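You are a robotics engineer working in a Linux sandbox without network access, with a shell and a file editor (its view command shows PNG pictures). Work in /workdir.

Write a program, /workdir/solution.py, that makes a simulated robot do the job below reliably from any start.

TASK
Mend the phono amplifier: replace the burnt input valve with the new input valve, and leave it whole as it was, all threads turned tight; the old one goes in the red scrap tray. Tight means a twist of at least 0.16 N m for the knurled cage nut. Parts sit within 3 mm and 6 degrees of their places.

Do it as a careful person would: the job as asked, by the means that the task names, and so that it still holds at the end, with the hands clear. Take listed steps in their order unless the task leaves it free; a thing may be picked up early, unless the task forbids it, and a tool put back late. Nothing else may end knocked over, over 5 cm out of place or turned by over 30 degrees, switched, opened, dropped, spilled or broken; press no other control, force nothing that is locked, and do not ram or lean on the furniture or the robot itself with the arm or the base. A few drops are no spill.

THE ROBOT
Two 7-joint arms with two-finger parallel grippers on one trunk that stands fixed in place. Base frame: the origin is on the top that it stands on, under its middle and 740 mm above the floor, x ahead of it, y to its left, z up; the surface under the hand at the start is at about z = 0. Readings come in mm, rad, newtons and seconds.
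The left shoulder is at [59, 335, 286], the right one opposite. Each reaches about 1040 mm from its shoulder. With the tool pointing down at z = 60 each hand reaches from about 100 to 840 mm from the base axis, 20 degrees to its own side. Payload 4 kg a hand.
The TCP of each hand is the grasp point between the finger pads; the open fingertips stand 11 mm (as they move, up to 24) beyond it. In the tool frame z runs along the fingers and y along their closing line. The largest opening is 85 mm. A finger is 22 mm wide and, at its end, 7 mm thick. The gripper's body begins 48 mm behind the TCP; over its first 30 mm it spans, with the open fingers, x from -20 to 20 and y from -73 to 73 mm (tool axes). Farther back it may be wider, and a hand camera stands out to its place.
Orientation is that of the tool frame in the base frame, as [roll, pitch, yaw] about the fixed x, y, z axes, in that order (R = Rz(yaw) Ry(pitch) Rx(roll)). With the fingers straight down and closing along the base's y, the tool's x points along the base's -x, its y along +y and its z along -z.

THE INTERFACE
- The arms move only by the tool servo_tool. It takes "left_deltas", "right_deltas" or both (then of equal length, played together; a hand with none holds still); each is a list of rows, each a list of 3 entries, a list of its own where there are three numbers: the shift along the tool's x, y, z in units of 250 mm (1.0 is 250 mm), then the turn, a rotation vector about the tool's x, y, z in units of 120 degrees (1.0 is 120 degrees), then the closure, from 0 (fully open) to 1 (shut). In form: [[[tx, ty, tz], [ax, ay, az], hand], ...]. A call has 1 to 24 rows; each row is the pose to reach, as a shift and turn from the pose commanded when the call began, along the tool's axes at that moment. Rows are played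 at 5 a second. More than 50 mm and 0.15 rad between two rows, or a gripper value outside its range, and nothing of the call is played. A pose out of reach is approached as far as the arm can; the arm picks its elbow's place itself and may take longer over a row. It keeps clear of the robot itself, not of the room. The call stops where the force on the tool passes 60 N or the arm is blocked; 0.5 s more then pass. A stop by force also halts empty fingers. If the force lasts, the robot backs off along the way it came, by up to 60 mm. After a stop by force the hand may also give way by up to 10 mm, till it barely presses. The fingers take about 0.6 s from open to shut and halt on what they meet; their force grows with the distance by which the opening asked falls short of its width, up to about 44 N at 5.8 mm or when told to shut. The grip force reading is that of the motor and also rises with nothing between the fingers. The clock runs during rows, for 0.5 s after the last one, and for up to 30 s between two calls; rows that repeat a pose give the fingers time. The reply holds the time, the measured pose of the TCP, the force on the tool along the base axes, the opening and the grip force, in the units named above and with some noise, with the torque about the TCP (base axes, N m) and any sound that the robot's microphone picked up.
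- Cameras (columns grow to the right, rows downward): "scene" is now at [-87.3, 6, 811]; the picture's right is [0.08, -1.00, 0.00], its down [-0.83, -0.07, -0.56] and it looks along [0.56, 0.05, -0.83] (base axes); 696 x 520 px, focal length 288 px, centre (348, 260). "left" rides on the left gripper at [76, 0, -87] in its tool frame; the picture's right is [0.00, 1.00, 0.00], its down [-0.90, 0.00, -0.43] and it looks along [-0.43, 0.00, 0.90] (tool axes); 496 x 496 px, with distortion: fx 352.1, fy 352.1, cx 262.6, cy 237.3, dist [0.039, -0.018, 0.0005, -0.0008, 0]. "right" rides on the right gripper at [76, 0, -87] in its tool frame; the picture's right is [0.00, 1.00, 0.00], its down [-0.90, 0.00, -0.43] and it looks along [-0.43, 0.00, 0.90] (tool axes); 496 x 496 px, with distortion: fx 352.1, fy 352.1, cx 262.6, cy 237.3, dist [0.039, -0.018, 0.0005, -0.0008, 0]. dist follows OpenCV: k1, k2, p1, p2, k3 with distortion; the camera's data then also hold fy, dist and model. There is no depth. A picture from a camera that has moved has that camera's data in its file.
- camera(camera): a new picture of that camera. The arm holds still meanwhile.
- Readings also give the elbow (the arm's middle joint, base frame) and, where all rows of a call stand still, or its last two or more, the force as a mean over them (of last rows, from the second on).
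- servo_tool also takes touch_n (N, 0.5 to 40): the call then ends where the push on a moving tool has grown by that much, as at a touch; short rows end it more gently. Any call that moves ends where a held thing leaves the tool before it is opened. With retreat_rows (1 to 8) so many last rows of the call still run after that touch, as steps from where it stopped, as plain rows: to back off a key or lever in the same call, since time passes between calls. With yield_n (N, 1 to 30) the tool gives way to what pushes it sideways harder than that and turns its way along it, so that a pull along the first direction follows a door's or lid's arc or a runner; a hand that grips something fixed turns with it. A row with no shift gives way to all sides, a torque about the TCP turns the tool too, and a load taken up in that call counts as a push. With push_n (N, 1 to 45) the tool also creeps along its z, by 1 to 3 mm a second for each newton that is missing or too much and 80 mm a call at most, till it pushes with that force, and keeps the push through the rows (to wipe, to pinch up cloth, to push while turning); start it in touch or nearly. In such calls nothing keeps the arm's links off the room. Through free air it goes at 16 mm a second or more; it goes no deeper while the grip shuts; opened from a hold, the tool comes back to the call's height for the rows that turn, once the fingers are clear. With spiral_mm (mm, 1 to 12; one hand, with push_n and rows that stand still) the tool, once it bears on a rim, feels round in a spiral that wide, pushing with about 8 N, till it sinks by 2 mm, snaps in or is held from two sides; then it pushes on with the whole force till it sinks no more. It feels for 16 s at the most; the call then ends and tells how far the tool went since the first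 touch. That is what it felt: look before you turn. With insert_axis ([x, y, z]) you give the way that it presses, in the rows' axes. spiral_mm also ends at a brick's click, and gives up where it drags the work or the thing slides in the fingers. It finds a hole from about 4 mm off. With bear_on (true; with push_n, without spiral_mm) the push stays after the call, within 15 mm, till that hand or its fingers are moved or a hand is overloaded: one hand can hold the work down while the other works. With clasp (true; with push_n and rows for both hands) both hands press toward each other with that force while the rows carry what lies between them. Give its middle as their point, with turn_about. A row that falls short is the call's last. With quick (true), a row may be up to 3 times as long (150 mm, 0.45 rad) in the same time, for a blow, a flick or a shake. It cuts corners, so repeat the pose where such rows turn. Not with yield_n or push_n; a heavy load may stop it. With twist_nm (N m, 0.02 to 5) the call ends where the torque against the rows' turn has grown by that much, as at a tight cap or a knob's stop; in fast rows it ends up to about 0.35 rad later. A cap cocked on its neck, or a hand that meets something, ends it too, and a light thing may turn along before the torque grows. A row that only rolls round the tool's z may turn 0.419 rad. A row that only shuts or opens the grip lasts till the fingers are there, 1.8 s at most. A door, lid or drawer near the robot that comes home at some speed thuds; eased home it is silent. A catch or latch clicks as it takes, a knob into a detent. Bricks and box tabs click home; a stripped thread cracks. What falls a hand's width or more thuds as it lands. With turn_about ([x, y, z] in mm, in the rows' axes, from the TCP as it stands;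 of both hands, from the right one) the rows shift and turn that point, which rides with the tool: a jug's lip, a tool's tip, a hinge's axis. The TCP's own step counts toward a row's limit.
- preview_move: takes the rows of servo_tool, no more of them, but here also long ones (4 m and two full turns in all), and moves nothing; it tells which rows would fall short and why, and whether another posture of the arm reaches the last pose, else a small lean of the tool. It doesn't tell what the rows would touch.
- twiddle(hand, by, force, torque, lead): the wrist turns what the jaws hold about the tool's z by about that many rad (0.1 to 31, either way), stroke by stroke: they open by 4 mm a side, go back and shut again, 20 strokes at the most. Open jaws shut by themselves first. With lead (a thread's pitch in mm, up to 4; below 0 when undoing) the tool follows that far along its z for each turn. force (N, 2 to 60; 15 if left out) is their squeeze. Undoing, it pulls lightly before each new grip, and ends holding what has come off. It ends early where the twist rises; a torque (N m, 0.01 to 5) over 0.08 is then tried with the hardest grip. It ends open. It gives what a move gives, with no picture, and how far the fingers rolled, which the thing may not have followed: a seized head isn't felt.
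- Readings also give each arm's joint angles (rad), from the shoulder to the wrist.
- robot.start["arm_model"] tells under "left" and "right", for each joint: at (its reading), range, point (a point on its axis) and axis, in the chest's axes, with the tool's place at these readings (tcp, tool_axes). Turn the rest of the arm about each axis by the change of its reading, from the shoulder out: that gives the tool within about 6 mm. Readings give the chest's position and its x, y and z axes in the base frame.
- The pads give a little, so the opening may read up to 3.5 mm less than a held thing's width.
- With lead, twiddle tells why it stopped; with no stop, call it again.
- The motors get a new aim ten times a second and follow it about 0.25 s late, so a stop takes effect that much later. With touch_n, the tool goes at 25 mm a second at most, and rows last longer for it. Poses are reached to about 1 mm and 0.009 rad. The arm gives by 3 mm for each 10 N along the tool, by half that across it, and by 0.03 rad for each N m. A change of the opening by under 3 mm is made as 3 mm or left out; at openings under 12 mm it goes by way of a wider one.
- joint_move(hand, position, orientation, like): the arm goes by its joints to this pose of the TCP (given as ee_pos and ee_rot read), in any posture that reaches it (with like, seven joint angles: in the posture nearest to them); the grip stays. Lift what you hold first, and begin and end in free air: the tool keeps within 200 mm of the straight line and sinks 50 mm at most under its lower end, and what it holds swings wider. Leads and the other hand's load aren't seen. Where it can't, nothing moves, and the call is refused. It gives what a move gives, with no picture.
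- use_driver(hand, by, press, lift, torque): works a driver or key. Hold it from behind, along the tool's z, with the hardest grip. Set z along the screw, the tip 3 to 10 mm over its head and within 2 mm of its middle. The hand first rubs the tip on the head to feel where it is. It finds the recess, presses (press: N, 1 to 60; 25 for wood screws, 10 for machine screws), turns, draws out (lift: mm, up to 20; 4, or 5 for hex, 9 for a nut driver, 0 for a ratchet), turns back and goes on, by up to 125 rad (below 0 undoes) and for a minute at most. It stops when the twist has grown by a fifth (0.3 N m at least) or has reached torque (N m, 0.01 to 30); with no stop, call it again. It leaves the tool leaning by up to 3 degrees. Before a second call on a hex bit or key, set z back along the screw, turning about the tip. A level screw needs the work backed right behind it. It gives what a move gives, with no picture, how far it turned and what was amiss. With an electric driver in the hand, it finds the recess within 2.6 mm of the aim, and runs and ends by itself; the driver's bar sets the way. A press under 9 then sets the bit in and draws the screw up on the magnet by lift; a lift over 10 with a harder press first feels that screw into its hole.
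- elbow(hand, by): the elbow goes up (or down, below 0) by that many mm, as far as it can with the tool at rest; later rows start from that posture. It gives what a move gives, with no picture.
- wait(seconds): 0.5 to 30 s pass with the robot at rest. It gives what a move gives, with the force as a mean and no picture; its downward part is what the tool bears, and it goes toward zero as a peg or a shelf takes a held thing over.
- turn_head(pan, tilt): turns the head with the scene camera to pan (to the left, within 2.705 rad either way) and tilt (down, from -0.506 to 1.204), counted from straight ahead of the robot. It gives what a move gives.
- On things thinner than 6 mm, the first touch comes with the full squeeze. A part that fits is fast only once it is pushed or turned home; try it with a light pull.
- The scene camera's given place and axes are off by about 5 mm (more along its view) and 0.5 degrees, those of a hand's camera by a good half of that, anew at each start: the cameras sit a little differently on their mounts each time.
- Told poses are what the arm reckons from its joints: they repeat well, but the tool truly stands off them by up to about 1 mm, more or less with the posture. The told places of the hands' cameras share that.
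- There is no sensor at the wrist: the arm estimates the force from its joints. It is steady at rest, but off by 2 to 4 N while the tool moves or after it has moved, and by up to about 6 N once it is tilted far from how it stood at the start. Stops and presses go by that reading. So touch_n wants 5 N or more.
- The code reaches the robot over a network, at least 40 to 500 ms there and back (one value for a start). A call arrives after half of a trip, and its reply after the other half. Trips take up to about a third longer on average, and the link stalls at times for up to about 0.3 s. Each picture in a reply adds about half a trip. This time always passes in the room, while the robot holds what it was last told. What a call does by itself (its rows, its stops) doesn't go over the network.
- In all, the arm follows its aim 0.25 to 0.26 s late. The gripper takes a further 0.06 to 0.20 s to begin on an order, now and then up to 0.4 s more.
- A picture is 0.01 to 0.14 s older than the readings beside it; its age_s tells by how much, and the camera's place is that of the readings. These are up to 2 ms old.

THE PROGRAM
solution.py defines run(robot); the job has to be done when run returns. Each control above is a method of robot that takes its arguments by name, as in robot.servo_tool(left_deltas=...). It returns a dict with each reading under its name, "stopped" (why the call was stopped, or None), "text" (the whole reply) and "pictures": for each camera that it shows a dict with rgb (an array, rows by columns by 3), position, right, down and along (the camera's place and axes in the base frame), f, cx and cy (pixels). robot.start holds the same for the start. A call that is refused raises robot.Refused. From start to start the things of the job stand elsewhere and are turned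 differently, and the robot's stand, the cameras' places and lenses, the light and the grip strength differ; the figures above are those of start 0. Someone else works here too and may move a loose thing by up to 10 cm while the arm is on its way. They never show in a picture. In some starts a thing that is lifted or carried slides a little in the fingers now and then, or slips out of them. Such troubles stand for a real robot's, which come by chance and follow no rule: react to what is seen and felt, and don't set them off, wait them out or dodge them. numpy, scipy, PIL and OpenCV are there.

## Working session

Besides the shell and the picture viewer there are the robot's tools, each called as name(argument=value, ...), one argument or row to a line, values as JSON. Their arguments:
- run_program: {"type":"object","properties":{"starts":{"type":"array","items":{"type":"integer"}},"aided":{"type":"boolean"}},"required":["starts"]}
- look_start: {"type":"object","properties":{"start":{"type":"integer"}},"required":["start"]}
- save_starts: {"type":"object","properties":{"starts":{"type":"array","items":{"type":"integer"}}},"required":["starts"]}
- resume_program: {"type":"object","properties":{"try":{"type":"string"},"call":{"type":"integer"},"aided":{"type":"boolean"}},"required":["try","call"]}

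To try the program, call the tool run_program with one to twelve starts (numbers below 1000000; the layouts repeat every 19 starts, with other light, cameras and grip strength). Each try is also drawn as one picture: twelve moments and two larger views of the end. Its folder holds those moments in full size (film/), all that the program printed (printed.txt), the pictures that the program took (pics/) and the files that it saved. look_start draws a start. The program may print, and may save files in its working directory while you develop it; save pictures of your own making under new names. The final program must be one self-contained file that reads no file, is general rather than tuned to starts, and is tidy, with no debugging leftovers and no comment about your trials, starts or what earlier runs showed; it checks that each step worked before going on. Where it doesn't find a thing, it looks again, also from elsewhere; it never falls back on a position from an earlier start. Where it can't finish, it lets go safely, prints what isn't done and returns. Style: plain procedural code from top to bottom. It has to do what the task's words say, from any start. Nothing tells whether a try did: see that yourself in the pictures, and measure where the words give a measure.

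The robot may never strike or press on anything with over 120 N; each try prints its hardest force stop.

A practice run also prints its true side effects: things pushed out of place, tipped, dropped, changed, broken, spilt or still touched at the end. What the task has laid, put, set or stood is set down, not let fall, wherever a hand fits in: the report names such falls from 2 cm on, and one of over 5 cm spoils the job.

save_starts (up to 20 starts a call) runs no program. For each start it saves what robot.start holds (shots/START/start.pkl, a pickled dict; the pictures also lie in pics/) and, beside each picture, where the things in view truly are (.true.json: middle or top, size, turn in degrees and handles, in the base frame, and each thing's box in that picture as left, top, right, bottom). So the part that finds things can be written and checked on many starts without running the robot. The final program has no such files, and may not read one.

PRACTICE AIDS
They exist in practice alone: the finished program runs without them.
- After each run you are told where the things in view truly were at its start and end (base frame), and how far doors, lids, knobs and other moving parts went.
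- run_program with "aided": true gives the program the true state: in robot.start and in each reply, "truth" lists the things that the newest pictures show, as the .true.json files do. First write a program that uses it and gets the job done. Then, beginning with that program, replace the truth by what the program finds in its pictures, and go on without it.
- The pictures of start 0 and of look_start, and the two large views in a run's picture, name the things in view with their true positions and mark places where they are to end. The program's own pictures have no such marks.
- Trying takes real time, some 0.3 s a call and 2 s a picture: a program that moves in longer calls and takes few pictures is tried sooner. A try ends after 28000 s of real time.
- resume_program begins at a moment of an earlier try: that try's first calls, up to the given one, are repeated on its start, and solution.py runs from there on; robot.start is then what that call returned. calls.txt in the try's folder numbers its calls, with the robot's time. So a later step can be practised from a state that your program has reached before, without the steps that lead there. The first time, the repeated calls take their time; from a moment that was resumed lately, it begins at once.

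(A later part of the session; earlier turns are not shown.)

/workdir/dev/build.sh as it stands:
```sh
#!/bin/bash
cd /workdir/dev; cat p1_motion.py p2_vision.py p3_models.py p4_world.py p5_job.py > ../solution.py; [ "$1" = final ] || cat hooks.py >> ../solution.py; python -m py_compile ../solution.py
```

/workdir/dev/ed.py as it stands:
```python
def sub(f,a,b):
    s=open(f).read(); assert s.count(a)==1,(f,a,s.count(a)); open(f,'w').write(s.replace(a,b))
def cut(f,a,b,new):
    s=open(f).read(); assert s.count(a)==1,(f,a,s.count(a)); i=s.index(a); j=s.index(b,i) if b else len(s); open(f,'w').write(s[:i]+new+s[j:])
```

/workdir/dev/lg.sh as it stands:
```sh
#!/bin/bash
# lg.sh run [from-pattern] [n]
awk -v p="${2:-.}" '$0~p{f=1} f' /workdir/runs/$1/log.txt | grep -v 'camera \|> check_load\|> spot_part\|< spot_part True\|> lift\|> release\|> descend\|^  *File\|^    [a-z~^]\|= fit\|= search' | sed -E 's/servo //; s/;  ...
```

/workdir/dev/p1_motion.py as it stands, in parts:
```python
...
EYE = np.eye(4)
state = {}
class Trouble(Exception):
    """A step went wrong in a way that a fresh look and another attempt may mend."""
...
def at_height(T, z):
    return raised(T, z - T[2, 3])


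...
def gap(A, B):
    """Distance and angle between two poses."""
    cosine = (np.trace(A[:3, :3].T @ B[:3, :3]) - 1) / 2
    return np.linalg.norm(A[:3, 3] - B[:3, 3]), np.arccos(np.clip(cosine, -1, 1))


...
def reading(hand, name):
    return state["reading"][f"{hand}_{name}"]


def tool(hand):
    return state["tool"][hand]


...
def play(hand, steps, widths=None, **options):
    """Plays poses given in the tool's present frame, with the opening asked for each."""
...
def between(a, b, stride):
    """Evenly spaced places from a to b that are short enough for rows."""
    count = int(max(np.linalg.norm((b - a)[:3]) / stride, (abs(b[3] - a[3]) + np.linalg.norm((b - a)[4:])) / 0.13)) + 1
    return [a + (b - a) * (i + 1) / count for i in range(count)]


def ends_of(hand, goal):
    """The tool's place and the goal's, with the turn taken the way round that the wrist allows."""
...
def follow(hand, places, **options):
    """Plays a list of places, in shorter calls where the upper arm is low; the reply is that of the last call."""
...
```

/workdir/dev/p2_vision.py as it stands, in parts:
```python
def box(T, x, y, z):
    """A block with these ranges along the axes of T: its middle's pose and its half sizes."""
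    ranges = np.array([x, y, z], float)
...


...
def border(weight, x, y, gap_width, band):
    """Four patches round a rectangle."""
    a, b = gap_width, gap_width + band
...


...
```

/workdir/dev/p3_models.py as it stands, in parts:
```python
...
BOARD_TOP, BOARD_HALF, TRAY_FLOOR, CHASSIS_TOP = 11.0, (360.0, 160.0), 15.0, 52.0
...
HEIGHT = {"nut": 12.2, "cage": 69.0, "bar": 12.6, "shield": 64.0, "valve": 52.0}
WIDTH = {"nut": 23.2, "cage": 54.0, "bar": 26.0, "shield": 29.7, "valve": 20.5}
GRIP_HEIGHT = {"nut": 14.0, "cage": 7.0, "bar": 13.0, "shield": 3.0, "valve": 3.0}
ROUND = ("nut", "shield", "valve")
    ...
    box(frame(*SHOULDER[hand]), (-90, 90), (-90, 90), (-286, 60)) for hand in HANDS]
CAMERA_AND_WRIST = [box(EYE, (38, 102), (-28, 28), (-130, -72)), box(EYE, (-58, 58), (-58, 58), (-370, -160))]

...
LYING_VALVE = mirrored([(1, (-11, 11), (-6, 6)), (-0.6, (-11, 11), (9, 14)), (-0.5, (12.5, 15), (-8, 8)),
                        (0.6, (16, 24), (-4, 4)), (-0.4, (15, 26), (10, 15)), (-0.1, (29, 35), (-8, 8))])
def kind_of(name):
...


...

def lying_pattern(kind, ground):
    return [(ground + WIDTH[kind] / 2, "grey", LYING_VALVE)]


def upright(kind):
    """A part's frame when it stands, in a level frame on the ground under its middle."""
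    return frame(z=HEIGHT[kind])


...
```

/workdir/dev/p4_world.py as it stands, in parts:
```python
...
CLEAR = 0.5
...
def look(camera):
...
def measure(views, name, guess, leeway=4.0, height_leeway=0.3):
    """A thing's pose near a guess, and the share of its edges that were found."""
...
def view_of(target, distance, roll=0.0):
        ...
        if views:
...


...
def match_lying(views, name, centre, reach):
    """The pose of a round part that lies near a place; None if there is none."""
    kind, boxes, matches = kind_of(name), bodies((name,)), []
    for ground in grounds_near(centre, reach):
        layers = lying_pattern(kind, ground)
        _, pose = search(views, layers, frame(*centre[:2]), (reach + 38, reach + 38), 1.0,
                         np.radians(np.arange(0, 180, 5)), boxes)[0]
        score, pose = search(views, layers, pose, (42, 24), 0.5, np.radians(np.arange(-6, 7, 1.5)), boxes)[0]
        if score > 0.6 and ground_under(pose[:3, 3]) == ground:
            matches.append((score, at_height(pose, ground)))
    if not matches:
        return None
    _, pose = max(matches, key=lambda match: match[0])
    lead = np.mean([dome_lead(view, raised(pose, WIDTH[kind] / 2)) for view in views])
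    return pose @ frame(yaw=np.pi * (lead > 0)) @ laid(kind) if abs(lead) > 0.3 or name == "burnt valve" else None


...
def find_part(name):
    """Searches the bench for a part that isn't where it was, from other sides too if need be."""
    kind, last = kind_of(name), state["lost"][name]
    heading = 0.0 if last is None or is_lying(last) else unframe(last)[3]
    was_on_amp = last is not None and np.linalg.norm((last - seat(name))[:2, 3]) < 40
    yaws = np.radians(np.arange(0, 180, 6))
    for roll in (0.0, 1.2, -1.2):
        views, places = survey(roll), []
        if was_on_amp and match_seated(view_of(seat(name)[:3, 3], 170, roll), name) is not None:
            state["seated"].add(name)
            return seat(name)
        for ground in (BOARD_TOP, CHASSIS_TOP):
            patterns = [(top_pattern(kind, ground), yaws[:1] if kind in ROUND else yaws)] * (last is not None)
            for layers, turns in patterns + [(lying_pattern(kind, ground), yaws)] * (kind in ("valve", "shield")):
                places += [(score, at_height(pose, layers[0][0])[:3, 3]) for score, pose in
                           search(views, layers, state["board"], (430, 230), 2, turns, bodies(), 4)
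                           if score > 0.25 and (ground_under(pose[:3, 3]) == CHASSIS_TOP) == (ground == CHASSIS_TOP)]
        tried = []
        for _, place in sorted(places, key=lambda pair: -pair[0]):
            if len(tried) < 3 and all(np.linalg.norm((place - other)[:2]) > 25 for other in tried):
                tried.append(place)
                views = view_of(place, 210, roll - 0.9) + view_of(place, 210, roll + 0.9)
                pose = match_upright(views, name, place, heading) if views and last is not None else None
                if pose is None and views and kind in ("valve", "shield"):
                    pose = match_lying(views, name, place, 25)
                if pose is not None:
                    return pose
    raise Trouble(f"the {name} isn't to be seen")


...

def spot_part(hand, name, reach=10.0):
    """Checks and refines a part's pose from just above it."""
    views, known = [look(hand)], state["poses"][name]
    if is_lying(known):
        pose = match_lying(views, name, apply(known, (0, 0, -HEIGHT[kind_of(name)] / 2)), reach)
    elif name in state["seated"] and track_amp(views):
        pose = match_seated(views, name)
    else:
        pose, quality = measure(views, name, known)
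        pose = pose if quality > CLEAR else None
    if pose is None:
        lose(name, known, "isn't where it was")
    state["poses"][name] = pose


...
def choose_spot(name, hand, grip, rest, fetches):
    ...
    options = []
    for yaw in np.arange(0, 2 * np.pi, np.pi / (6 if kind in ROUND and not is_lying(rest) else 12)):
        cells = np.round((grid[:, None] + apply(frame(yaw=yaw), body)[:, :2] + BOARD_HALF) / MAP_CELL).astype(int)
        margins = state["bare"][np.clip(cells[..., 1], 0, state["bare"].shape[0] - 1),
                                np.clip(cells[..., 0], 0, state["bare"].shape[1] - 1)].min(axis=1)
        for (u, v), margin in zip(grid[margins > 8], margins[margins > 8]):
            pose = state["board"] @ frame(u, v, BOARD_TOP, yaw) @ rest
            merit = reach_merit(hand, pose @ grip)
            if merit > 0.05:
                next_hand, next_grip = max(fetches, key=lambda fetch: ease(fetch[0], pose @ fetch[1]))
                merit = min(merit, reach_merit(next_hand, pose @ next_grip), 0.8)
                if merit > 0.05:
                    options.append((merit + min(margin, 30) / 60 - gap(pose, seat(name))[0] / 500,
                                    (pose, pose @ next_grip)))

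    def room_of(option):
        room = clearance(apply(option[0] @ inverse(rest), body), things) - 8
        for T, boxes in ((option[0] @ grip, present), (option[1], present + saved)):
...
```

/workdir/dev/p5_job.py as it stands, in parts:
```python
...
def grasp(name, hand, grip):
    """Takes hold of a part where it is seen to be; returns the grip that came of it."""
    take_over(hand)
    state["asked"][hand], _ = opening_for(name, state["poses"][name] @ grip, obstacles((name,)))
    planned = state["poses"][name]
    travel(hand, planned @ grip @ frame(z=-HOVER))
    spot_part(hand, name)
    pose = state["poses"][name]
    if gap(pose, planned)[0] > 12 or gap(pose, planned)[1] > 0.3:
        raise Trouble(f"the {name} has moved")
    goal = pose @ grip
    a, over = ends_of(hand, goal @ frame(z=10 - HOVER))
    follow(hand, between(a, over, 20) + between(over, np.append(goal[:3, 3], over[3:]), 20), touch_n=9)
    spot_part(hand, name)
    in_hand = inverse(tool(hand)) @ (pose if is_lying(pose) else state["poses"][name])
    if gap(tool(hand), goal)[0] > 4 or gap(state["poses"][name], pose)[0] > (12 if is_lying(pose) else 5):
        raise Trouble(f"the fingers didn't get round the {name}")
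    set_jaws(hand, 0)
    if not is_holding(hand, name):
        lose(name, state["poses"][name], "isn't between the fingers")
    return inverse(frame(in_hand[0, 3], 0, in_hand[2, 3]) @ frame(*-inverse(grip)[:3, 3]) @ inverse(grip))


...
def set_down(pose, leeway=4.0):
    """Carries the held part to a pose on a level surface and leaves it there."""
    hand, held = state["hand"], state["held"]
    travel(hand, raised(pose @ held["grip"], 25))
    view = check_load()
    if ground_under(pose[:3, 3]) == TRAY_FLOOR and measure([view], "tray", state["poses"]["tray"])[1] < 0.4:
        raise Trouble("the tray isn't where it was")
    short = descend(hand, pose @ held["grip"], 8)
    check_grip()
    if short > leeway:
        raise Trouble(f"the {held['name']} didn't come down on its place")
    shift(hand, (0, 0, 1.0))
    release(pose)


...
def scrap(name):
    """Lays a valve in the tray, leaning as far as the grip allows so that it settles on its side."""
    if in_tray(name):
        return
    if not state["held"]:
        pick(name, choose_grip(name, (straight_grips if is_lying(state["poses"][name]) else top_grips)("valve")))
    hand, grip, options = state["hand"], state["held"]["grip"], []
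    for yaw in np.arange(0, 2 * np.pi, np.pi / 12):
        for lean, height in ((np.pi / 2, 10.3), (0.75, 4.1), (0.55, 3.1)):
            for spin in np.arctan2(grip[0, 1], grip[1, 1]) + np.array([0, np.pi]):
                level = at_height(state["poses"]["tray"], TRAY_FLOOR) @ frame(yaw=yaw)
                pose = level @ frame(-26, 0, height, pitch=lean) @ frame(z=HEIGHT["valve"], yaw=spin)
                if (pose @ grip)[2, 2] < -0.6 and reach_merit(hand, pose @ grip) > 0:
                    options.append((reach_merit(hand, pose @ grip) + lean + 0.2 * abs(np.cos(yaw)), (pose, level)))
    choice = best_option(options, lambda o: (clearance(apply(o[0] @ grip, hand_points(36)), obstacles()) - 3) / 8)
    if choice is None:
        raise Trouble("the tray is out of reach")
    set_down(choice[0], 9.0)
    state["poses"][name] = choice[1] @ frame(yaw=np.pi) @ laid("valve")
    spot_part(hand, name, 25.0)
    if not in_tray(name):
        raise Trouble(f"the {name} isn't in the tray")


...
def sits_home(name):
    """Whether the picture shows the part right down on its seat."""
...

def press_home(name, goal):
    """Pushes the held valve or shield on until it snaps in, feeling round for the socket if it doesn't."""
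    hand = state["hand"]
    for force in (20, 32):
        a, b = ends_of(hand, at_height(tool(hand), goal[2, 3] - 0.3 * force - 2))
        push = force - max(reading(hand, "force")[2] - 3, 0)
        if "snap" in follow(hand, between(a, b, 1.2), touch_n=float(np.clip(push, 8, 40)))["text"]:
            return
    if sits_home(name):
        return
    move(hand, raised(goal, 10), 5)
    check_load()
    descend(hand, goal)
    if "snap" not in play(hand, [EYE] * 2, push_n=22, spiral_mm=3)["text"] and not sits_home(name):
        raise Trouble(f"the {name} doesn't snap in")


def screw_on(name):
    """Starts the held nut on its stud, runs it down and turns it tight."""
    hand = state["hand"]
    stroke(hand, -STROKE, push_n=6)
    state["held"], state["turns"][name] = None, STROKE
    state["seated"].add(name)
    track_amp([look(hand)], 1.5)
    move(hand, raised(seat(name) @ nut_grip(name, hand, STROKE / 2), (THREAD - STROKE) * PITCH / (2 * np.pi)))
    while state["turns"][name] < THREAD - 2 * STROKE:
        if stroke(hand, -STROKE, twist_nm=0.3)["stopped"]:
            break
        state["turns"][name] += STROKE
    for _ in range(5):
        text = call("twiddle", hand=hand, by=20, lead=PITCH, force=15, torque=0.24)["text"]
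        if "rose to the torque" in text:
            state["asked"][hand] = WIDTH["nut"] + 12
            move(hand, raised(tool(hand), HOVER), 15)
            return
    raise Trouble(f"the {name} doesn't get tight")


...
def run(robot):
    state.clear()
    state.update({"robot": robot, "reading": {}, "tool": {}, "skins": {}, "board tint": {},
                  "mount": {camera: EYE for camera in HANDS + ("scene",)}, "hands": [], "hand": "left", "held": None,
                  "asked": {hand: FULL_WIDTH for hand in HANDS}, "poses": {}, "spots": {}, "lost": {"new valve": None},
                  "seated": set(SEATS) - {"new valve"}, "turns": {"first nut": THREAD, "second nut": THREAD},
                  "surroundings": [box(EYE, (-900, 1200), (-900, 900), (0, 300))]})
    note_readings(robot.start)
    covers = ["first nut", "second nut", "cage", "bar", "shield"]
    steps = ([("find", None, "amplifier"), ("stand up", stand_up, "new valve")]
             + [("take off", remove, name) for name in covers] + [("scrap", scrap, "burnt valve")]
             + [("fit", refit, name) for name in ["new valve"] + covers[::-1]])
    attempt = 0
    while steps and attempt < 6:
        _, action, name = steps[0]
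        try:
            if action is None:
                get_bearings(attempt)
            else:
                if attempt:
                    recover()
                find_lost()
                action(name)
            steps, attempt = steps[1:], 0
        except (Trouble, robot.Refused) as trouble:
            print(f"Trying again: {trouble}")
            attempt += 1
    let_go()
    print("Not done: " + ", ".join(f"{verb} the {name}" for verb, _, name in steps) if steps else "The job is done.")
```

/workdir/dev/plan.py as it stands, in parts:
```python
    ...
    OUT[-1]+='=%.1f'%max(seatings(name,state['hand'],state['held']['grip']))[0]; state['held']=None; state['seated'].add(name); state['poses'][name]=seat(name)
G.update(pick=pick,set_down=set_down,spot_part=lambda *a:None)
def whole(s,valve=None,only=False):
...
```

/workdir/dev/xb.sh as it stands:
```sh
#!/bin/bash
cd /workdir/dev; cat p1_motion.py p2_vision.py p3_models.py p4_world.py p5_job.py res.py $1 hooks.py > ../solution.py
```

```bash
cd /workdir/dev && ./build.sh && ls ../runs | tail -12 && W=200 ./lg.sh 015_start13 "> remove shield" 42; echo ......; W=200 ./lg.sh 015_start13 "> refit shield" 90
```

```text
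014_start0
014_start1
014_start13
014_start2
014_start3
014_start4
015_start1
015_start13
015_start2
015_start4
016_start3
017_start13
> remove shield
 > stand_up shield
 = choose_grip shield (left,[0,0,3][0,0,0]^) 
 > pick shield (left,[0,0,3][0,0,0]^)
  > grasp shield left [0,0,3][0,0,0]^
   #151 t424 l 22  [419.8,-105.4,172.4][112.6,-0.5,0.1] F [0.4,-2,0.9] Tz 0.04 w 45.6 g 0.1 q [0.1,-0.1,0.4] el49 
   #152 t424 l 1  [421.8,-102.7,175.8][112.6,0,0.3] F [0.4,-1.7,-1.5] Tz 0.14 w 45.6 g 0.0 q [0.1,-0.1,0.4] el49 
    = measure amp ([401.3,-57.9,0.3][112.6,0,0],0.95) 
    = measure shield ([420.2,-103.5,116.5][112.6,0,0],0.82) 
    = measure shield ([420.2,-103.6,116.7][112.6,0,0],0.81) 
    = measure shield ([420.3,-103.7,116.9][112.6,0,0],0.79) 
    = match_seated shield [420.2,-103.5,116.5][112.6,0,0] 
   #154 t428 l 4 {'touch_n': 9} [419.3,-103.8,118.6][112.6,0.2,-0.2] F [-1,-1,0.7] Tz 0.19 w 45.6 g 0.1 q [0.1,-0.1,0.4] el46 
    = measure amp ([401.3,-57.6,0.2][112.7,0,0],0.93) 
    = measure shield ([420.2,-103.1,116.6][112.7,0,0],0.82) 
    = measure shield ([420.2,-103.1,116.6][112.7,0,0],0.81) 
    = measure shield ([421,-103.4,122.1][112.7,0,0],0.14) 
    = match_seated shield [420.2,-103.1,116.6][112.7,0,0] 
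   #156 t429 l 1  [419.4,-104,119.3][112.6,0.2,-0.2] F [-1,-0.7,1.4] Tz 0.19 w 29.6 g 42.5 q [0.1,-0.1,0.4] el46 
  < grasp [0.3,0,1.9][0,0,0]^
  #157 t432 l 10  [419.3,-104,154.2][112.6,0.2,-0.2] F [-1,-3,-2] Tz 0.06 w 29.6 g 42.9 q [0.1,-0.1,0.4] el48 ['heard: pop']
 > stand_up shield
  = choose_spot shield left [518.5,-90.9,75][135,0,0] cpu1.1
  > set_down [518.5,-90.9,75][135,0,0]
   #159 t436 l 13  [517.8,-92,101.8][134.9,0.6,0] F [-0.1,-1.9,-1.4] Tz 0.0 w 29.6 g 42.3 q [0.2,-0.2,0.2] el37 
     in hand [0.2,0,-2.6][0,-0.8,0.1] q0.88 n1
    #161 t440 l 13 {'touch_n': 6} [517.9,-91.6,76.6][134.9,0.6,0] F [-0.6,-2.7,-0.1] Tz 0.12 w 29.6 g 42.8 q [0.2,-0.2,0.2] el36 ["stop 12 touch"]
   < descend -1.04
   #162 t441 l 1  [517.7,-91.6,77.2][134.9,0.5,0] F [-0.3,-3.4,0.3] Tz 0.12 w 29.6 g 43.1 q [0.2,-0.2,0.2] el36 
    #163 t442 l 1  [517.8,-91.6,77.3][134.9,0.6,0] F [-0.3,-3.5,0.5] Tz 0.12 w 45.2 g 0.1 q [0.2,-0.2,0.2] el36 
    #164 t443 l 4  [517.5,-90.9,132.6][134.9,0.5,0] F [-0.9,-1,-1.8] Tz 0.04 w 45.2 g 0.0 q [0.2,-0.2,0.1] el39 
   = measure shield ([519,-91.6,74.7][135,0,0],0.77) 
> scrap burnt valve
 = choose_grip burnt valve (left,[0,0,3][0,0,0]^) 
 > pick burnt valve (left,[0,0,3][0,0,0]^)
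  > grasp burnt valve left [0,0,3][0,0,0]^
   #166 t446 l 8  [419.3,-104.7,185][112.7,0.1,0.1] F [-0.4,-3.8,-0.9] Tz 0.14 w 36.4 g 0.1 q [0.1,-0.1,0.3] el50 
   #167 t447 l 1  [421.2,-103.6,165.6][112.8,0.1,0.2] F [-0.7,-1.8,1] Tz 0.17 w 36.4 g 0.1 q [0.1,-0.1,0.4] el49 
    = measure amp ([400.9,-57.8,0.3][112.8,0,0],0.95) 
    = measure burnt valve ([420.5,-104.4,108][112.8,0,0],0.97) 
    = measure burnt valve ([420.6,-104.6,108.7][112.8,0,0],0.95) 
    = measure burnt valve ([420.7,-104.8,109.2][112.8,0,0],0.91) 
......
> refit shield
 > stand_up shield
 = choose_grip shield (left,[0,0,3][0,0,0]^) 
 > pick shield (left,[0,0,3][0,0,0]^)
  > grasp shield left [0,0,3][0,0,0]^
   #197 t498 l 9  [517.8,-91.7,132.8][135.4,0,-0.2] F [-1.4,-1.9,0.7] Tz 0.0 w 45.2 g 0.0 q [0.1,-0.1,0.1] el39 
    = measure shield ([518.7,-91.8,74.4][135,0,0],0.81) 
   #199 t501 l 4 {'touch_n': 9} [518.1,-92.1,77.8][134.8,-0.3,0.2] F [-0.8,-1.3,1.1] Tz 0.2 w 45.2 g 0.1 q [0.1,-0.1,0.1] el35 
    = measure shield ([518.6,-91.3,74.2][135,0,0],0.80) 
   #201 t503 l 1  [518.2,-92.1,78.1][134.9,-0.3,0.2] F [-0.9,-1.4,1.6] Tz 0.16 w 29.6 g 42.8 q [0.1,-0.1,0.1] el35 
  < grasp [-0.2,0,3.5][0,0,0]^
  #202 t505 l 6  [517.6,-92.6,103.3][134.8,-0.2,0.2] F [-0.3,-0.9,-3.8] Tz 0.07 w 29.6 g 42.6 q [0.1,-0.1,0.1] el37 
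 #204 t507 l 8  [477.7,-96.7,230.7][125.8,0.1,0.1] F [0.6,-2.4,0.9] Tz 0.01 w 29.6 g 42.5 q [0.1,0,0.2] el47 
 #205 t509 l 6  [421.8,-104.2,190.8][112.8,0.4,0.4] F [-0.7,-1.6,-0.7] Tz 0.12 w 29.6 g 42.8 q [0,0,0.3] el50 
   in hand [0.5,0.2,-4][0,-0.2,-0.2] q0.84 n1
 = measure amp ([401.4,-57.9,0.2][112.7,0,0],0.95) 
  #207 t513 l 13 {'touch_n': 6} [420.7,-105.7,127.8][112.8,-0.1,0.2] F [0.5,-2.1,0.5] Tz 0.13 w 29.6 g 43.5 q [0,0,0.3] el46 ["stop 10 touch"]
 < descend 7.01
 > press_home shield [421.2,-104.4,120.8][112.7,0.2,0.2]^
  #208 t517 l 13 {'touch_n': 20.0} [422.4,-107.9,126.9][112.8,0.5,0.4] F [-1.2,-1.4,1.8] Tz 0.05 w 29.6 g 42.5 q [0,0,0.3] el46 ["stop 13 touch"]
  #209 t520 l 15 {'touch_n': 32.0} [424.7,-113.9,123.8][112.8,1.8,0.4] F [-0.9,-4.8,18.6] Tz 0.23 w 29.6 g 42.5 q [0,0,0.3] el46 
  = measure shield ([420.8,-104.1,117.4][112.7,0,0],0.16) 
  = measure shield ([420.4,-103.9,120.2][112.7,0,0],0.18) 
  = measure shield ([421.1,-103.6,122.7][112.7,0,0],0.22) 
  = match_seated shield None 
  = sits_home shield False 
  #211 t522 l 3  [419.4,-102.2,118.9][112.6,-0.1,0.2] F [1.7,-8,1.4] Tz 0.12 w 29.6 g 42.8 q [0,0,0.3] el46 
   #213 t524 l 4 {'touch_n': 6} [419.8,-102.6,118.9][112.6,-0.7,0.3] F [-0.3,-4.6,-1.2] Tz 0.15 w 29.6 g 42.9 q [0,0,0.3] el45 
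  < descend -1.89
  #214 t541 l 2 {'push_n': 22,'spiral_mm': 3} [419.5,-101.4,118][112.1,0.1,0.5] F [-2.9,-9.1,6.7] Tz 0.11 w 29.6 g 42.7 q [0,0,0.3] el46 ['the left tool went since the first touch: [-0.3,1.5,-0.5]']
  = measure shield ([420.4,-104,117.5][112.7,0,0],0.19) 
  = measure shield ([421,-102.7,120.3][112.7,0,0],0.41) 
  = measure shield ([421,-102.9,120.5][112.7,0,0],0.35) 
  = match_seated shield None 
  = sits_home shield False 
  !! Trouble the shield doesn't snap in
> recover
 #216 t543 l 5  [419.8,-98.3,152.3][112.6,-0.9,0.2] F [-1.9,-1.3,-0.8] Tz -0.09 w 29.1 g 42.8 q [0,0,0.3] el48 
   in hand [2.6,-0.1,-0.9][0,7.6,0.2] q0.81 n1
 > survey
  #218 t546 l 14  [540.4,-136.3,301.3][135.9,11.1,0.3] F [-1.5,-1.6,-1.7] Tz 0.29 w 29.1 g 43.7 q [0,0,0] el45 
  #220 t548 l 4  [457.4,-54.7,303.7][135.8,0.2,0.3] F [0.2,-2.7,-0.1] Tz 0.09 w 29.1 g 42.8 q [0,0,0] el55 
  #222 t550 l 6  [337.5,65.9,304][135.8,-0.1,-0.1] F [1,-3,0.8] Tz 0.14 w 29.1 g 42.7 q [0,0,0] el79 
  #224 t552 l 6  [213.9,189.5,304.2][137.3,0.2,0] F [0.2,-2.7,0.5] Tz 0.11 w 29.1 g 43.3 q [0,0,0] el76 
  = measure amp ([403.2,-57.8,0.1][112.1,0,0],0.68) 
  = measure tray ([167.1,179.1,0][135.6,0,0],0.78) 
  = measure board ([359.9,8.4,-0.5][135,0,0],0.46) 
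  = measure board ([359.8,8.4,-0.9][135,0,0],0.49) 
> refit shield
 #226 t558 l 18  [422,-106.5,185.5][112.3,-7.7,-0.1] F [0,-2.4,-0.6] Tz 0.19 w 29.1 g 42.6 q [0,0.1,0.3] el44 
   in hand [2.6,-0.1,-0.8][0,7.6,0.3] q0.84 n1
 = measure amp ([401.6,-57.9,0.1][112.6,0,0],0.94) 
  #228 t562 l 12 {'touch_n': 6} [421,-107.8,124.5][112.3,-8.1,-0.3] F [-1.3,-3.1,1] Tz 0.04 w 29.1 g 42.3 q [0,0.1,0.2] el40 ["stop 8 touch"]
 < descend 7.26
 > press_home shield [421.8,-106.6,117.2][112.6,-7.6,-0.3]^
  #229 t566 l 13 {'touch_n': 20.0} [421.7,-112.6,122.2][112.2,-7.1,-0.6] F [-1.4,-4.2,18.2] Tz 0.18 w 29.1 g 43.0 q [0,0.1,0.2] el40 
  #230 t568 l 14 {'touch_n': 16.8} [421.1,-106.9,112.7][112.4,-7.8,-0.3] F [-0.7,-1.9,2.8] Tz 0.21 w 28.4 g 43.1 q [0,0.1,0.2] el40 ['heard: snap',"stop 8 touch"]
  #231 t569 l 1  [421.2,-107,112.6][112.4,-7.8,-0.3] F [0,-2,0.1] Tz -0.03 w 45.6 g 0.0 q [0,0.1,0.2] el40 
  #232 t570 l 4  [423.4,-114.2,166.8][112.3,-7.8,-0.3] F [-0.2,-2.5,-0.7] Tz 0.15 w 45.6 g 0.1 q [0,0.1,0.2] el42 
  = measure amp ([401.7,-58,0.2][112.6,0,0],0.93) 
  = measure shield ([420.3,-103.5,116.7][112.6,0,0],0.82) 
  = measure shield ([420.4,-103.6,116.9][112.6,0,0],0.80) 
  = measure shield ([420.4,-103.7,117][112.6,0,0],0.81) 
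  = match_seated shield [420.3,-103.5,116.7][112.6,0,0] 
> refit bar
 > stand_up bar
 = choose_grip bar (left,[0,0,13][0,0,0]^) 
 > pick bar (left,[0,0,13][0,0,0]^)
  > grasp bar left [0,0,13][0,0,0]^
   #234 t576 l 23  [310.2,97.3,92.6][-134.3,0,-0.2] F [-0.7,-3.2,-0.1] Tz 0.3 w 41.6 g 0.2 q [0.4,-0.3,-1.3] el64 
    = measure bar ([311.2,97.1,23.3][-134.5,0,0],0.97) 
   #236 t579 l 4 {'touch_n': 9} [310.7,96.1,36.7][-134.8,0,-0.1] F [-0.6,-1.9,1.8] Tz 0.0 w 41.6 g 0.1 q [0.3,-0.4,-1.2] el56 
    = measure bar ([310.8,97.3,23.4][-134.5,0,0],0.96) 
   #238 t580 l 1  [310.7,96,36.9][-134.9,0,-0.1] F [0,-2.6,2] Tz -0.04 w 26.0 g 42.9 q [0.3,-0.4,-1.2] el56 
  < grasp [0.1,0,13.6][0,0,0]^
  #239 t582 l 6  [310.8,95.6,62.5][-134.9,0,-0.1] F [-0.2,-2.1,-1.7] Tz 0.04 w 26.0 g 44.0 q [0.3,-0.3,-1.2] el60 
 #241 t588 l 22  [401.1,-57.4,183.3][112.2,-0.1,0] F [-0.1,-2.1,0.1] Tz -0.03 w 26.0 g 43.0 q [-0.1,0,0.3] el56 
   in hand [-0.4,0,-13.4][0.7,0,0] q0.94 n1
 = measure amp ([401.5,-57.3,0.1][112.7,0,0],0.93) 
  #243 t590 l 8 {'touch_n': 6} [400.7,-57.9,158.9][111.8,-0.5,-0.1] F [-1.1,-2,0.9] Tz 0.19 w 26.0 g 42.5 q [-0.1,0,0.3] el54 
 < descend -0.11
   in hand [-0.4,0,-13.4][0.7,0.1,0] q0.93 n1
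 = measure amp ([401.8,-57.4,0.2][112.7,0,0],0.91) 
  #245 t594 l 10 {'touch_n': 6} [401.2,-57.7,138.8][111.8,0,0] F [0.4,-1.7,5.6] Tz 0.22 w 26.0 g 43.3 q [-0.1,0,0.3] el53 
 < descend -0.17
  #246 t595 l 1  [401.2,-57.8,138.7][111.8,0,0.1] F [0.3,-3.2,-1.1] Tz 0.21 w 41.6 g 0.0 q [-0.1,0,0.3] el53 
  #247 t597 l 4  [401.1,-57.7,191.6][111.8,0.1,0.1] F [-0.7,-1.5,-1.4] Tz 0.03 w 41.6 g 0.1 q [-0.1,0,0.3] el56 
  = measure amp ([401.9,-57.2,0.1][112.7,0,0],0.94) 
  = measure bar ([402.3,-57.3,125.3][112.5,0,0],0.97) 
  = measure bar ([402.3,-57.3,125.3][112.5,0,0],0.97) 
```

```bash
cd /workdir/dev && cat > /tmp/e1.py <<'EOF'
import sys; sys.path.insert(0,'/workdir/dev')
from ed import *
sub('p3_models.py','''CAMERA_AND_WRIST = [box(EYE, (38, 102), (-28, 28), (-130, -72)), box(EYE, (-58, 58), (-58, 58), (-370, -160))]''',
'''CAMERA_AND_WRIST = [box(EYE, (38, 102), (-28, 28), (-130, -72)), box(EYE, (30, 88), (-48, 48), (-168, -138)),
                    box(EYE, (-56, -36), (-20, 20), (-104, -63)), box(EYE, (-58, 58), (-58, 58), (-370, -160))]''')
sub('p3_models.py','"shield": 3.0, "valve": 3.0}','"shield": -3.0, "valve": -3.0}')
cut('p3_models.py','def lying_pattern(kind, ground):','def upright(kind)','''def lying_pattern(name, ground):
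    """The pattern of a round part that lies on that ground."""
    x, y = HEIGHT[kind_of(name)] / 2, WIDTH[kind_of(name)] / 2
    rod = [(1, (3 - x, x - 3), (2 - y, y - 2))] + border(-1, (-x, x), (-y, y), 2, 5)
    if ground == TRAY_FLOOR:
        return [(ground + y, "red", [(-weight, *ranges) for weight, *ranges in rod])]
    return [(ground + y, "grey", LYING_VALVE if name == "new valve" else rod)]


''')
sub('p4_world.py','layers = lying_pattern(kind, ground)','layers = lying_pattern(name, ground)')
sub('p4_world.py','[(lying_pattern(kind, ground), yaws)]','[(lying_pattern(name, ground), yaws)]')
sub('p4_world.py','''        pose, quality = measure(views, name, known)
        pose = pose if quality > CLEAR else None''','''        pose, quality = measure(views, name, known)
        pose = pose if quality > CLEAR - 0.1 else None''')
sub('p4_world.py','''            if merit > 0.05:
                next_hand''','''            if merit > 0.05 and all(gap(pose, other)[0] > 40 for other in state["shunned"]):
                next_hand''')
sub('p5_job.py','''    if short > leeway:
''','''    if short > leeway:
        state["shunned"].append(pose)
''')
sub('p5_job.py','''"spots": {}, "lost": {"new valve": None},
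''','''"spots": {}, "shunned": [],
                  "lost": {"new valve": None},
''')
cut('p5_job.py','def press_home(name, goal):','def screw_on','''def press_home(name, goal):
    """Pushes the held valve or shield on until it snaps in; a shield that bears on its rim feels for its collar."""
    hand = state["hand"]
    if name == "shield" and tool(hand)[2, 3] > goal[2, 3] + 3:
        if "snap" in play(hand, [EYE] * 2, push_n=22, spiral_mm=3)["text"]:
            return
    for force in (20, 32):
        a, b = ends_of(hand, at_height(tool(hand), goal[2, 3] - 0.3 * force - 2))
        push = force - max(reading(hand, "force")[2] - 3, 0)
        if "snap" in follow(hand, between(a, b, 1.2), touch_n=float(np.clip(push, 8, 40)))["text"]:
            return
    if not sits_home(name):
        raise Trouble(f"the {name} doesn't snap in")


''')
sub('p5_job.py','''    spot_part(hand, name, 25.0)
    if not in_tray''','''    spot_part(view_of(at_height(choice[1], TRAY_FLOOR)[:3, 3], 190), name, 40.0)
    if not in_tray''')
sub('p4_world.py','''def spot_part(hand, name, reach=10.0):
    """Checks and refines a part's pose from just above it."""
    views, known = [look(hand)], state["poses"][name]''','''def spot_part(views, name, reach=10.0):
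    """Checks and refines a part's pose in views from close by."""
    known = state["poses"][name]''')
s=open('p5_job.py').read().replace('spot_part(hand, name)','spot_part([look(hand)], name)'); open('p5_job.py','w').write(s)
sub('plan.py','"spots": {},','"spots": {}, "shunned": [],')
sub('plan.py',"G.update(pick=pick,","G.update(look=lambda *a:None,view_of=lambda *a:None,pick=pick,")
EOF
python /tmp/e1.py && (python plan.py 0 1 2 3 4 5 6 7 8 > /tmp/pa.txt & python plan.py 9 10 11 12 13 14 15 16 17 18 > /tmp/pb.txt; wait; cat /tmp/pa.txt /tmp/pb.txt)
```

```text
0 2 new:L1.0/1~0>0.6L new:R0.9/11~46>0.7 fir:R0.9/4>1.0 sec:R0.8/4>0.9 cag:R1.0/21>1.0 bar:R1.0/10>1.0 shi:R1.0/10>1.0 bur:R1.0/10>1.0 new:R1.0/24=1.0 shi:R1.0/11=1.0 bar:R1.0/12=1.0 cag:R1.0/24=1.0 sec:R0.9/10=0.8 fir:R1.0/12=0.9 14s
1 2 new:L1.0/-1~17>0.6L new:L0.8/11~46>0.4 fir:L0.8/4>1.0 sec:L0.9/4>1.0 cag:L1.0/21>1.0 bar:L1.0/10>1.0 shi:L1.0/12>1.0 bur:L1.0/17>1.0 new:L0.1/17=1.0 shi:L1.0/27=1.0 bar:L1.0/12=1.0 cag:L1.0/68=1.0 sec:L1.0/12=0.9 fir:L1.0/12=0.8 18s
2 2 new:L1.0/11~0>1.0L new:L1.0/11~46>1.0 fir:L0.4/4>1.0 sec:L0.7/4>1.0 cag:L1.0/21>1.0 bar:L1.0/10>1.0 shi:L0.8/12>0.7 bur:L0.8/17>0.9 new:L1.0/13=0.8 shi:L0.7/34=0.8 bar:L1.0/12=1.0 cag:L1.0/24=1.0 sec:L1.0/12=0.7 fir:L0.9/12=0.4 15s
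3 2 new:L1.0/5~0>1.0L new:L0.5/11~46>0.9 fir:L0.5/4>0.8 sec:L0.9/4>1.0 cag:L1.0/21>1.0 bar:L1.0/10>1.0 shi:L1.0/12>0.8 bur:L1.0/17>1.0 new:L1.0/27=1.0 shi:L0.8/26=1.0 bar:L1.0/12=1.0 cag:L1.0/13=1.0 sec:L1.0/12=0.9 fir:L0.8/12=0.5 15s
4 2 new:R0.5/11~0>1.0L new:L0.8/11~46>0.7 fir:R0.9/4>1.0 sec:R0.9/4>1.0 cag:R1.0/21>1.0 bar:R1.0/10>1.0 shi:R1.0/12>0.9 bur:R1.0/17>1.0 new:R1.0/14=1.0 shi:R0.9/20=1.0 bar:R1.0/12=1.0 cag:R1.0/35=1.0 sec:R1.0/12=0.9 fir:R1.0/12=0.9 14s
5 2 new:L0.8/11~0>1.0L new:L0.9/11~46>1.0 fir:L0.5/-3>1.0 sec:L0.8/4>0.9 cag:L1.0/21>1.0 bar:L1.0/10>1.0 shi:L0.8/12>0.8 bur:L0.8/17>0.9 new:L1.0/28=0.8 shi:L0.8/12=0.8 bar:L1.0/12=1.0 cag:L1.0/21=1.0 sec:L1.0/12=0.8 fir:L1.0/12=0.5 19s
6 2 new:L1.0/5~0>0.7L new:R0.8/11~46>1.0 fir:R0.9/4>1.0 sec:R0.8/4>0.8 cag:R1.0/21>1.0 bar:R1.0/10>0.9 shi:R1.0/10>1.0 bur:R1.0/10>1.0 new:R0.9/20=1.0 shi:R1.0/7=1.0 bar:R0.9/12=1.0 cag:R1.0/28=1.0 sec:R0.8/12=0.8 fir:R1.0/12=0.9 13s
7 2 new:L0.6/11~0>1.0L new:R0.8/11~46>0.8 fir:R0.9/4>1.0 sec:R0.9/4>1.0 cag:R1.0/21>1.0 bar:R1.0/10>0.6 shi:R1.0/10>1.0 bur:R1.0/10>1.0 new:R1.0/23=1.0 shi:R1.0/24=1.0 bar:R0.6/12=1.0 cag:R1.0/24=1.0 sec:R0.9/12=0.9 fir:R1.0/12=0.9 13s
8 2 new:L0.7/0~0>0.9L new:R0.8/11~46>1.0 fir:R0.7/4>1.0 sec:R0.9/4>1.0 cag:R1.0/21>1.0 bar:R1.0/10>1.0 shi:R0.8/10>1.0 bur:R0.7/10>1.0 new:L0.4/19=1.0 shi:L0.8/29=1.0 bar:L1.0/12=1.0 cag:R1.0/29=1.0 sec:R1.0/12=0.9 fir:R1.0/12=0.7 20s
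9 2 new:L1.0/-1~0>1.0L new:R0.8/11~0>1.0L new:L1.0/11~46>0.7 fir:R0.9/4>1.0 sec:L0.6/4>1.0 cag:L0.9/21>0.9 bar:L0.8/10>0.8 shi:L0.7/12>1.0 bur:L0.8/17>1.0 new:L1.0/15=0.8 shi:L1.0/16=0.7 bar:L0.8/12=0.8 cag:L0.9/21=0.9 sec:L0.7/11=0.6 fir:R1.0/12=0.9 22s
10 2 new:L1.0/3~0>1.0L new:L0.4/8~46>1.0 fir:L0.7/4>1.0 sec:L0.9/4>0.9 cag:L1.0/21>1.0 bar:L1.0/10>1.0 shi:L1.0/12>1.0 bur:L1.0/17>1.0 new:L1.0/11=1.0 shi:L1.0/11=1.0 bar:L1.0/12=1.0 cag:L1.0/14=1.0 sec:L0.9/12=0.9 fir:L1.0/9=0.7 14s
11 2 new:L1.0/11~0>0.2L new:R0.2/11~46>0.8 fir:R0.9/4>1.0 sec:R0.5/4>0.9 cag:R1.0/21>1.0 bar:R1.0/10>0.7 shi:R1.0/10>1.0 bur:R1.0/10>1.0 new:R1.0/18=1.0 shi:R1.0/18=1.0 bar:R0.7/12=1.0 cag:R1.0/68=1.0 sec:L1.0/12=0.9 fir:R1.0/12=0.9 15s
12 2 new:L1.0/11~0>1.0L new:R0.8/7~46>0.7 fir:R0.8/4>0.9 sec:R0.9/4>1.0 cag:R1.0/21>1.0 bar:R1.0/10>1.0 shi:R1.0/12>0.9 bur:R1.0/17>1.0 new:R1.0/17=1.0 shi:R0.9/18=1.0 bar:R1.0/11=1.0 cag:R1.0/25=1.0 sec:R1.0/12=0.9 fir:R1.0/12=0.8 13s
13 2 new:R0.8/10~0>1.0L new:L1.0/11~46>0.9 fir:L0.6/4>1.0 sec:L0.9/4>1.0 cag:L1.0/21>1.0 bar:L1.0/10>1.0 shi:L1.0/12>0.9 bur:L1.0/17>1.0 new:L1.0/19=1.0 shi:L0.9/24=1.0 bar:L1.0/12=1.0 cag:L1.0/26=1.0 sec:L1.0/10=0.9 fir:L1.0/9=0.6 14s
14 2 new:R1.0/0~0>0.5L new:L0.7/11~46>1.0 fir:L0.9/4>1.0 sec:L0.7/4>1.0 cag:L1.0/21>1.0 bar:L1.0/10>1.0 shi:L1.0/10>0.6 bur:L1.0/10>1.0 new:L1.0/14=1.0 shi:L0.6/34=0.9 bar:L1.0/12=1.0 cag:L1.0/27=1.0 sec:L1.0/12=0.7 fir:L1.0/11=0.9 16s
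15 2 new:R0.9/4~17>1.0L new:L1.0/11~0>1.0L new:R0.8/11~46>1.0 fir:R0.9/4>0.6 sec:R0.9/4>0.4 cag:R1.0/21>0.9 bar:R1.0/10>1.0 shi:R1.0/10>0.9 bur:R1.0/10>1.0 new:R1.0/19=1.0 shi:R0.9/23=1.0 bar:R1.0/12=1.0 cag:R0.9/18=1.0 sec:R0.4/12=0.9 fir:R1.0/12=0.9 17s
16 2 new:L0.9/11~17>0.8L new:L0.9/11~46>1.0 fir:L0.6/4>1.0 sec:L0.6/4>1.0 cag:L1.0/21>1.0 bar:L1.0/10>0.8 shi:L1.0/10>0.8 bur:L1.0/10>0.9 new:L1.0/29=0.9 shi:L0.8/27=0.9 bar:L0.8/12=1.0 cag:L1.0/30=1.0 sec:L1.0/12=0.6 fir:L0.7/12=0.6 14s
17 2 new:L1.0/2~0>0.8L new:R1.0/11~46>1.0 fir:R0.9/4>1.0 sec:R0.8/4>0.9 cag:R1.0/21>1.0 bar:R1.0/10>1.0 shi:R1.0/10>1.0 bur:R1.0/10>1.0 new:L1.0/12=1.0 shi:L1.0/20=1.0 bar:L0.9/12=1.0 cag:L1.0/25=1.0 sec:L1.0/9=0.7 fir:L1.0/12=0.6 15s
18 2 new:L1.0/11~0>1.0L new:L1.0/11~46>1.0 fir:L0.8/4>1.0 sec:L0.9/4>1.0 cag:L1.0/21>1.0 bar:L1.0/10>1.0 shi:L1.0/12>0.6 bur:L1.0/17>0.8 new:L1.0/19=1.0 shi:L0.6/26=1.0 bar:L1.0/12=1.0 cag:L1.0/39=1.0 sec:L0.9/12=0.9 fir:L0.8/12=0.8 14s
```

```bash
cd /workdir/dev && ./build.sh
```

```text
(no output)
```

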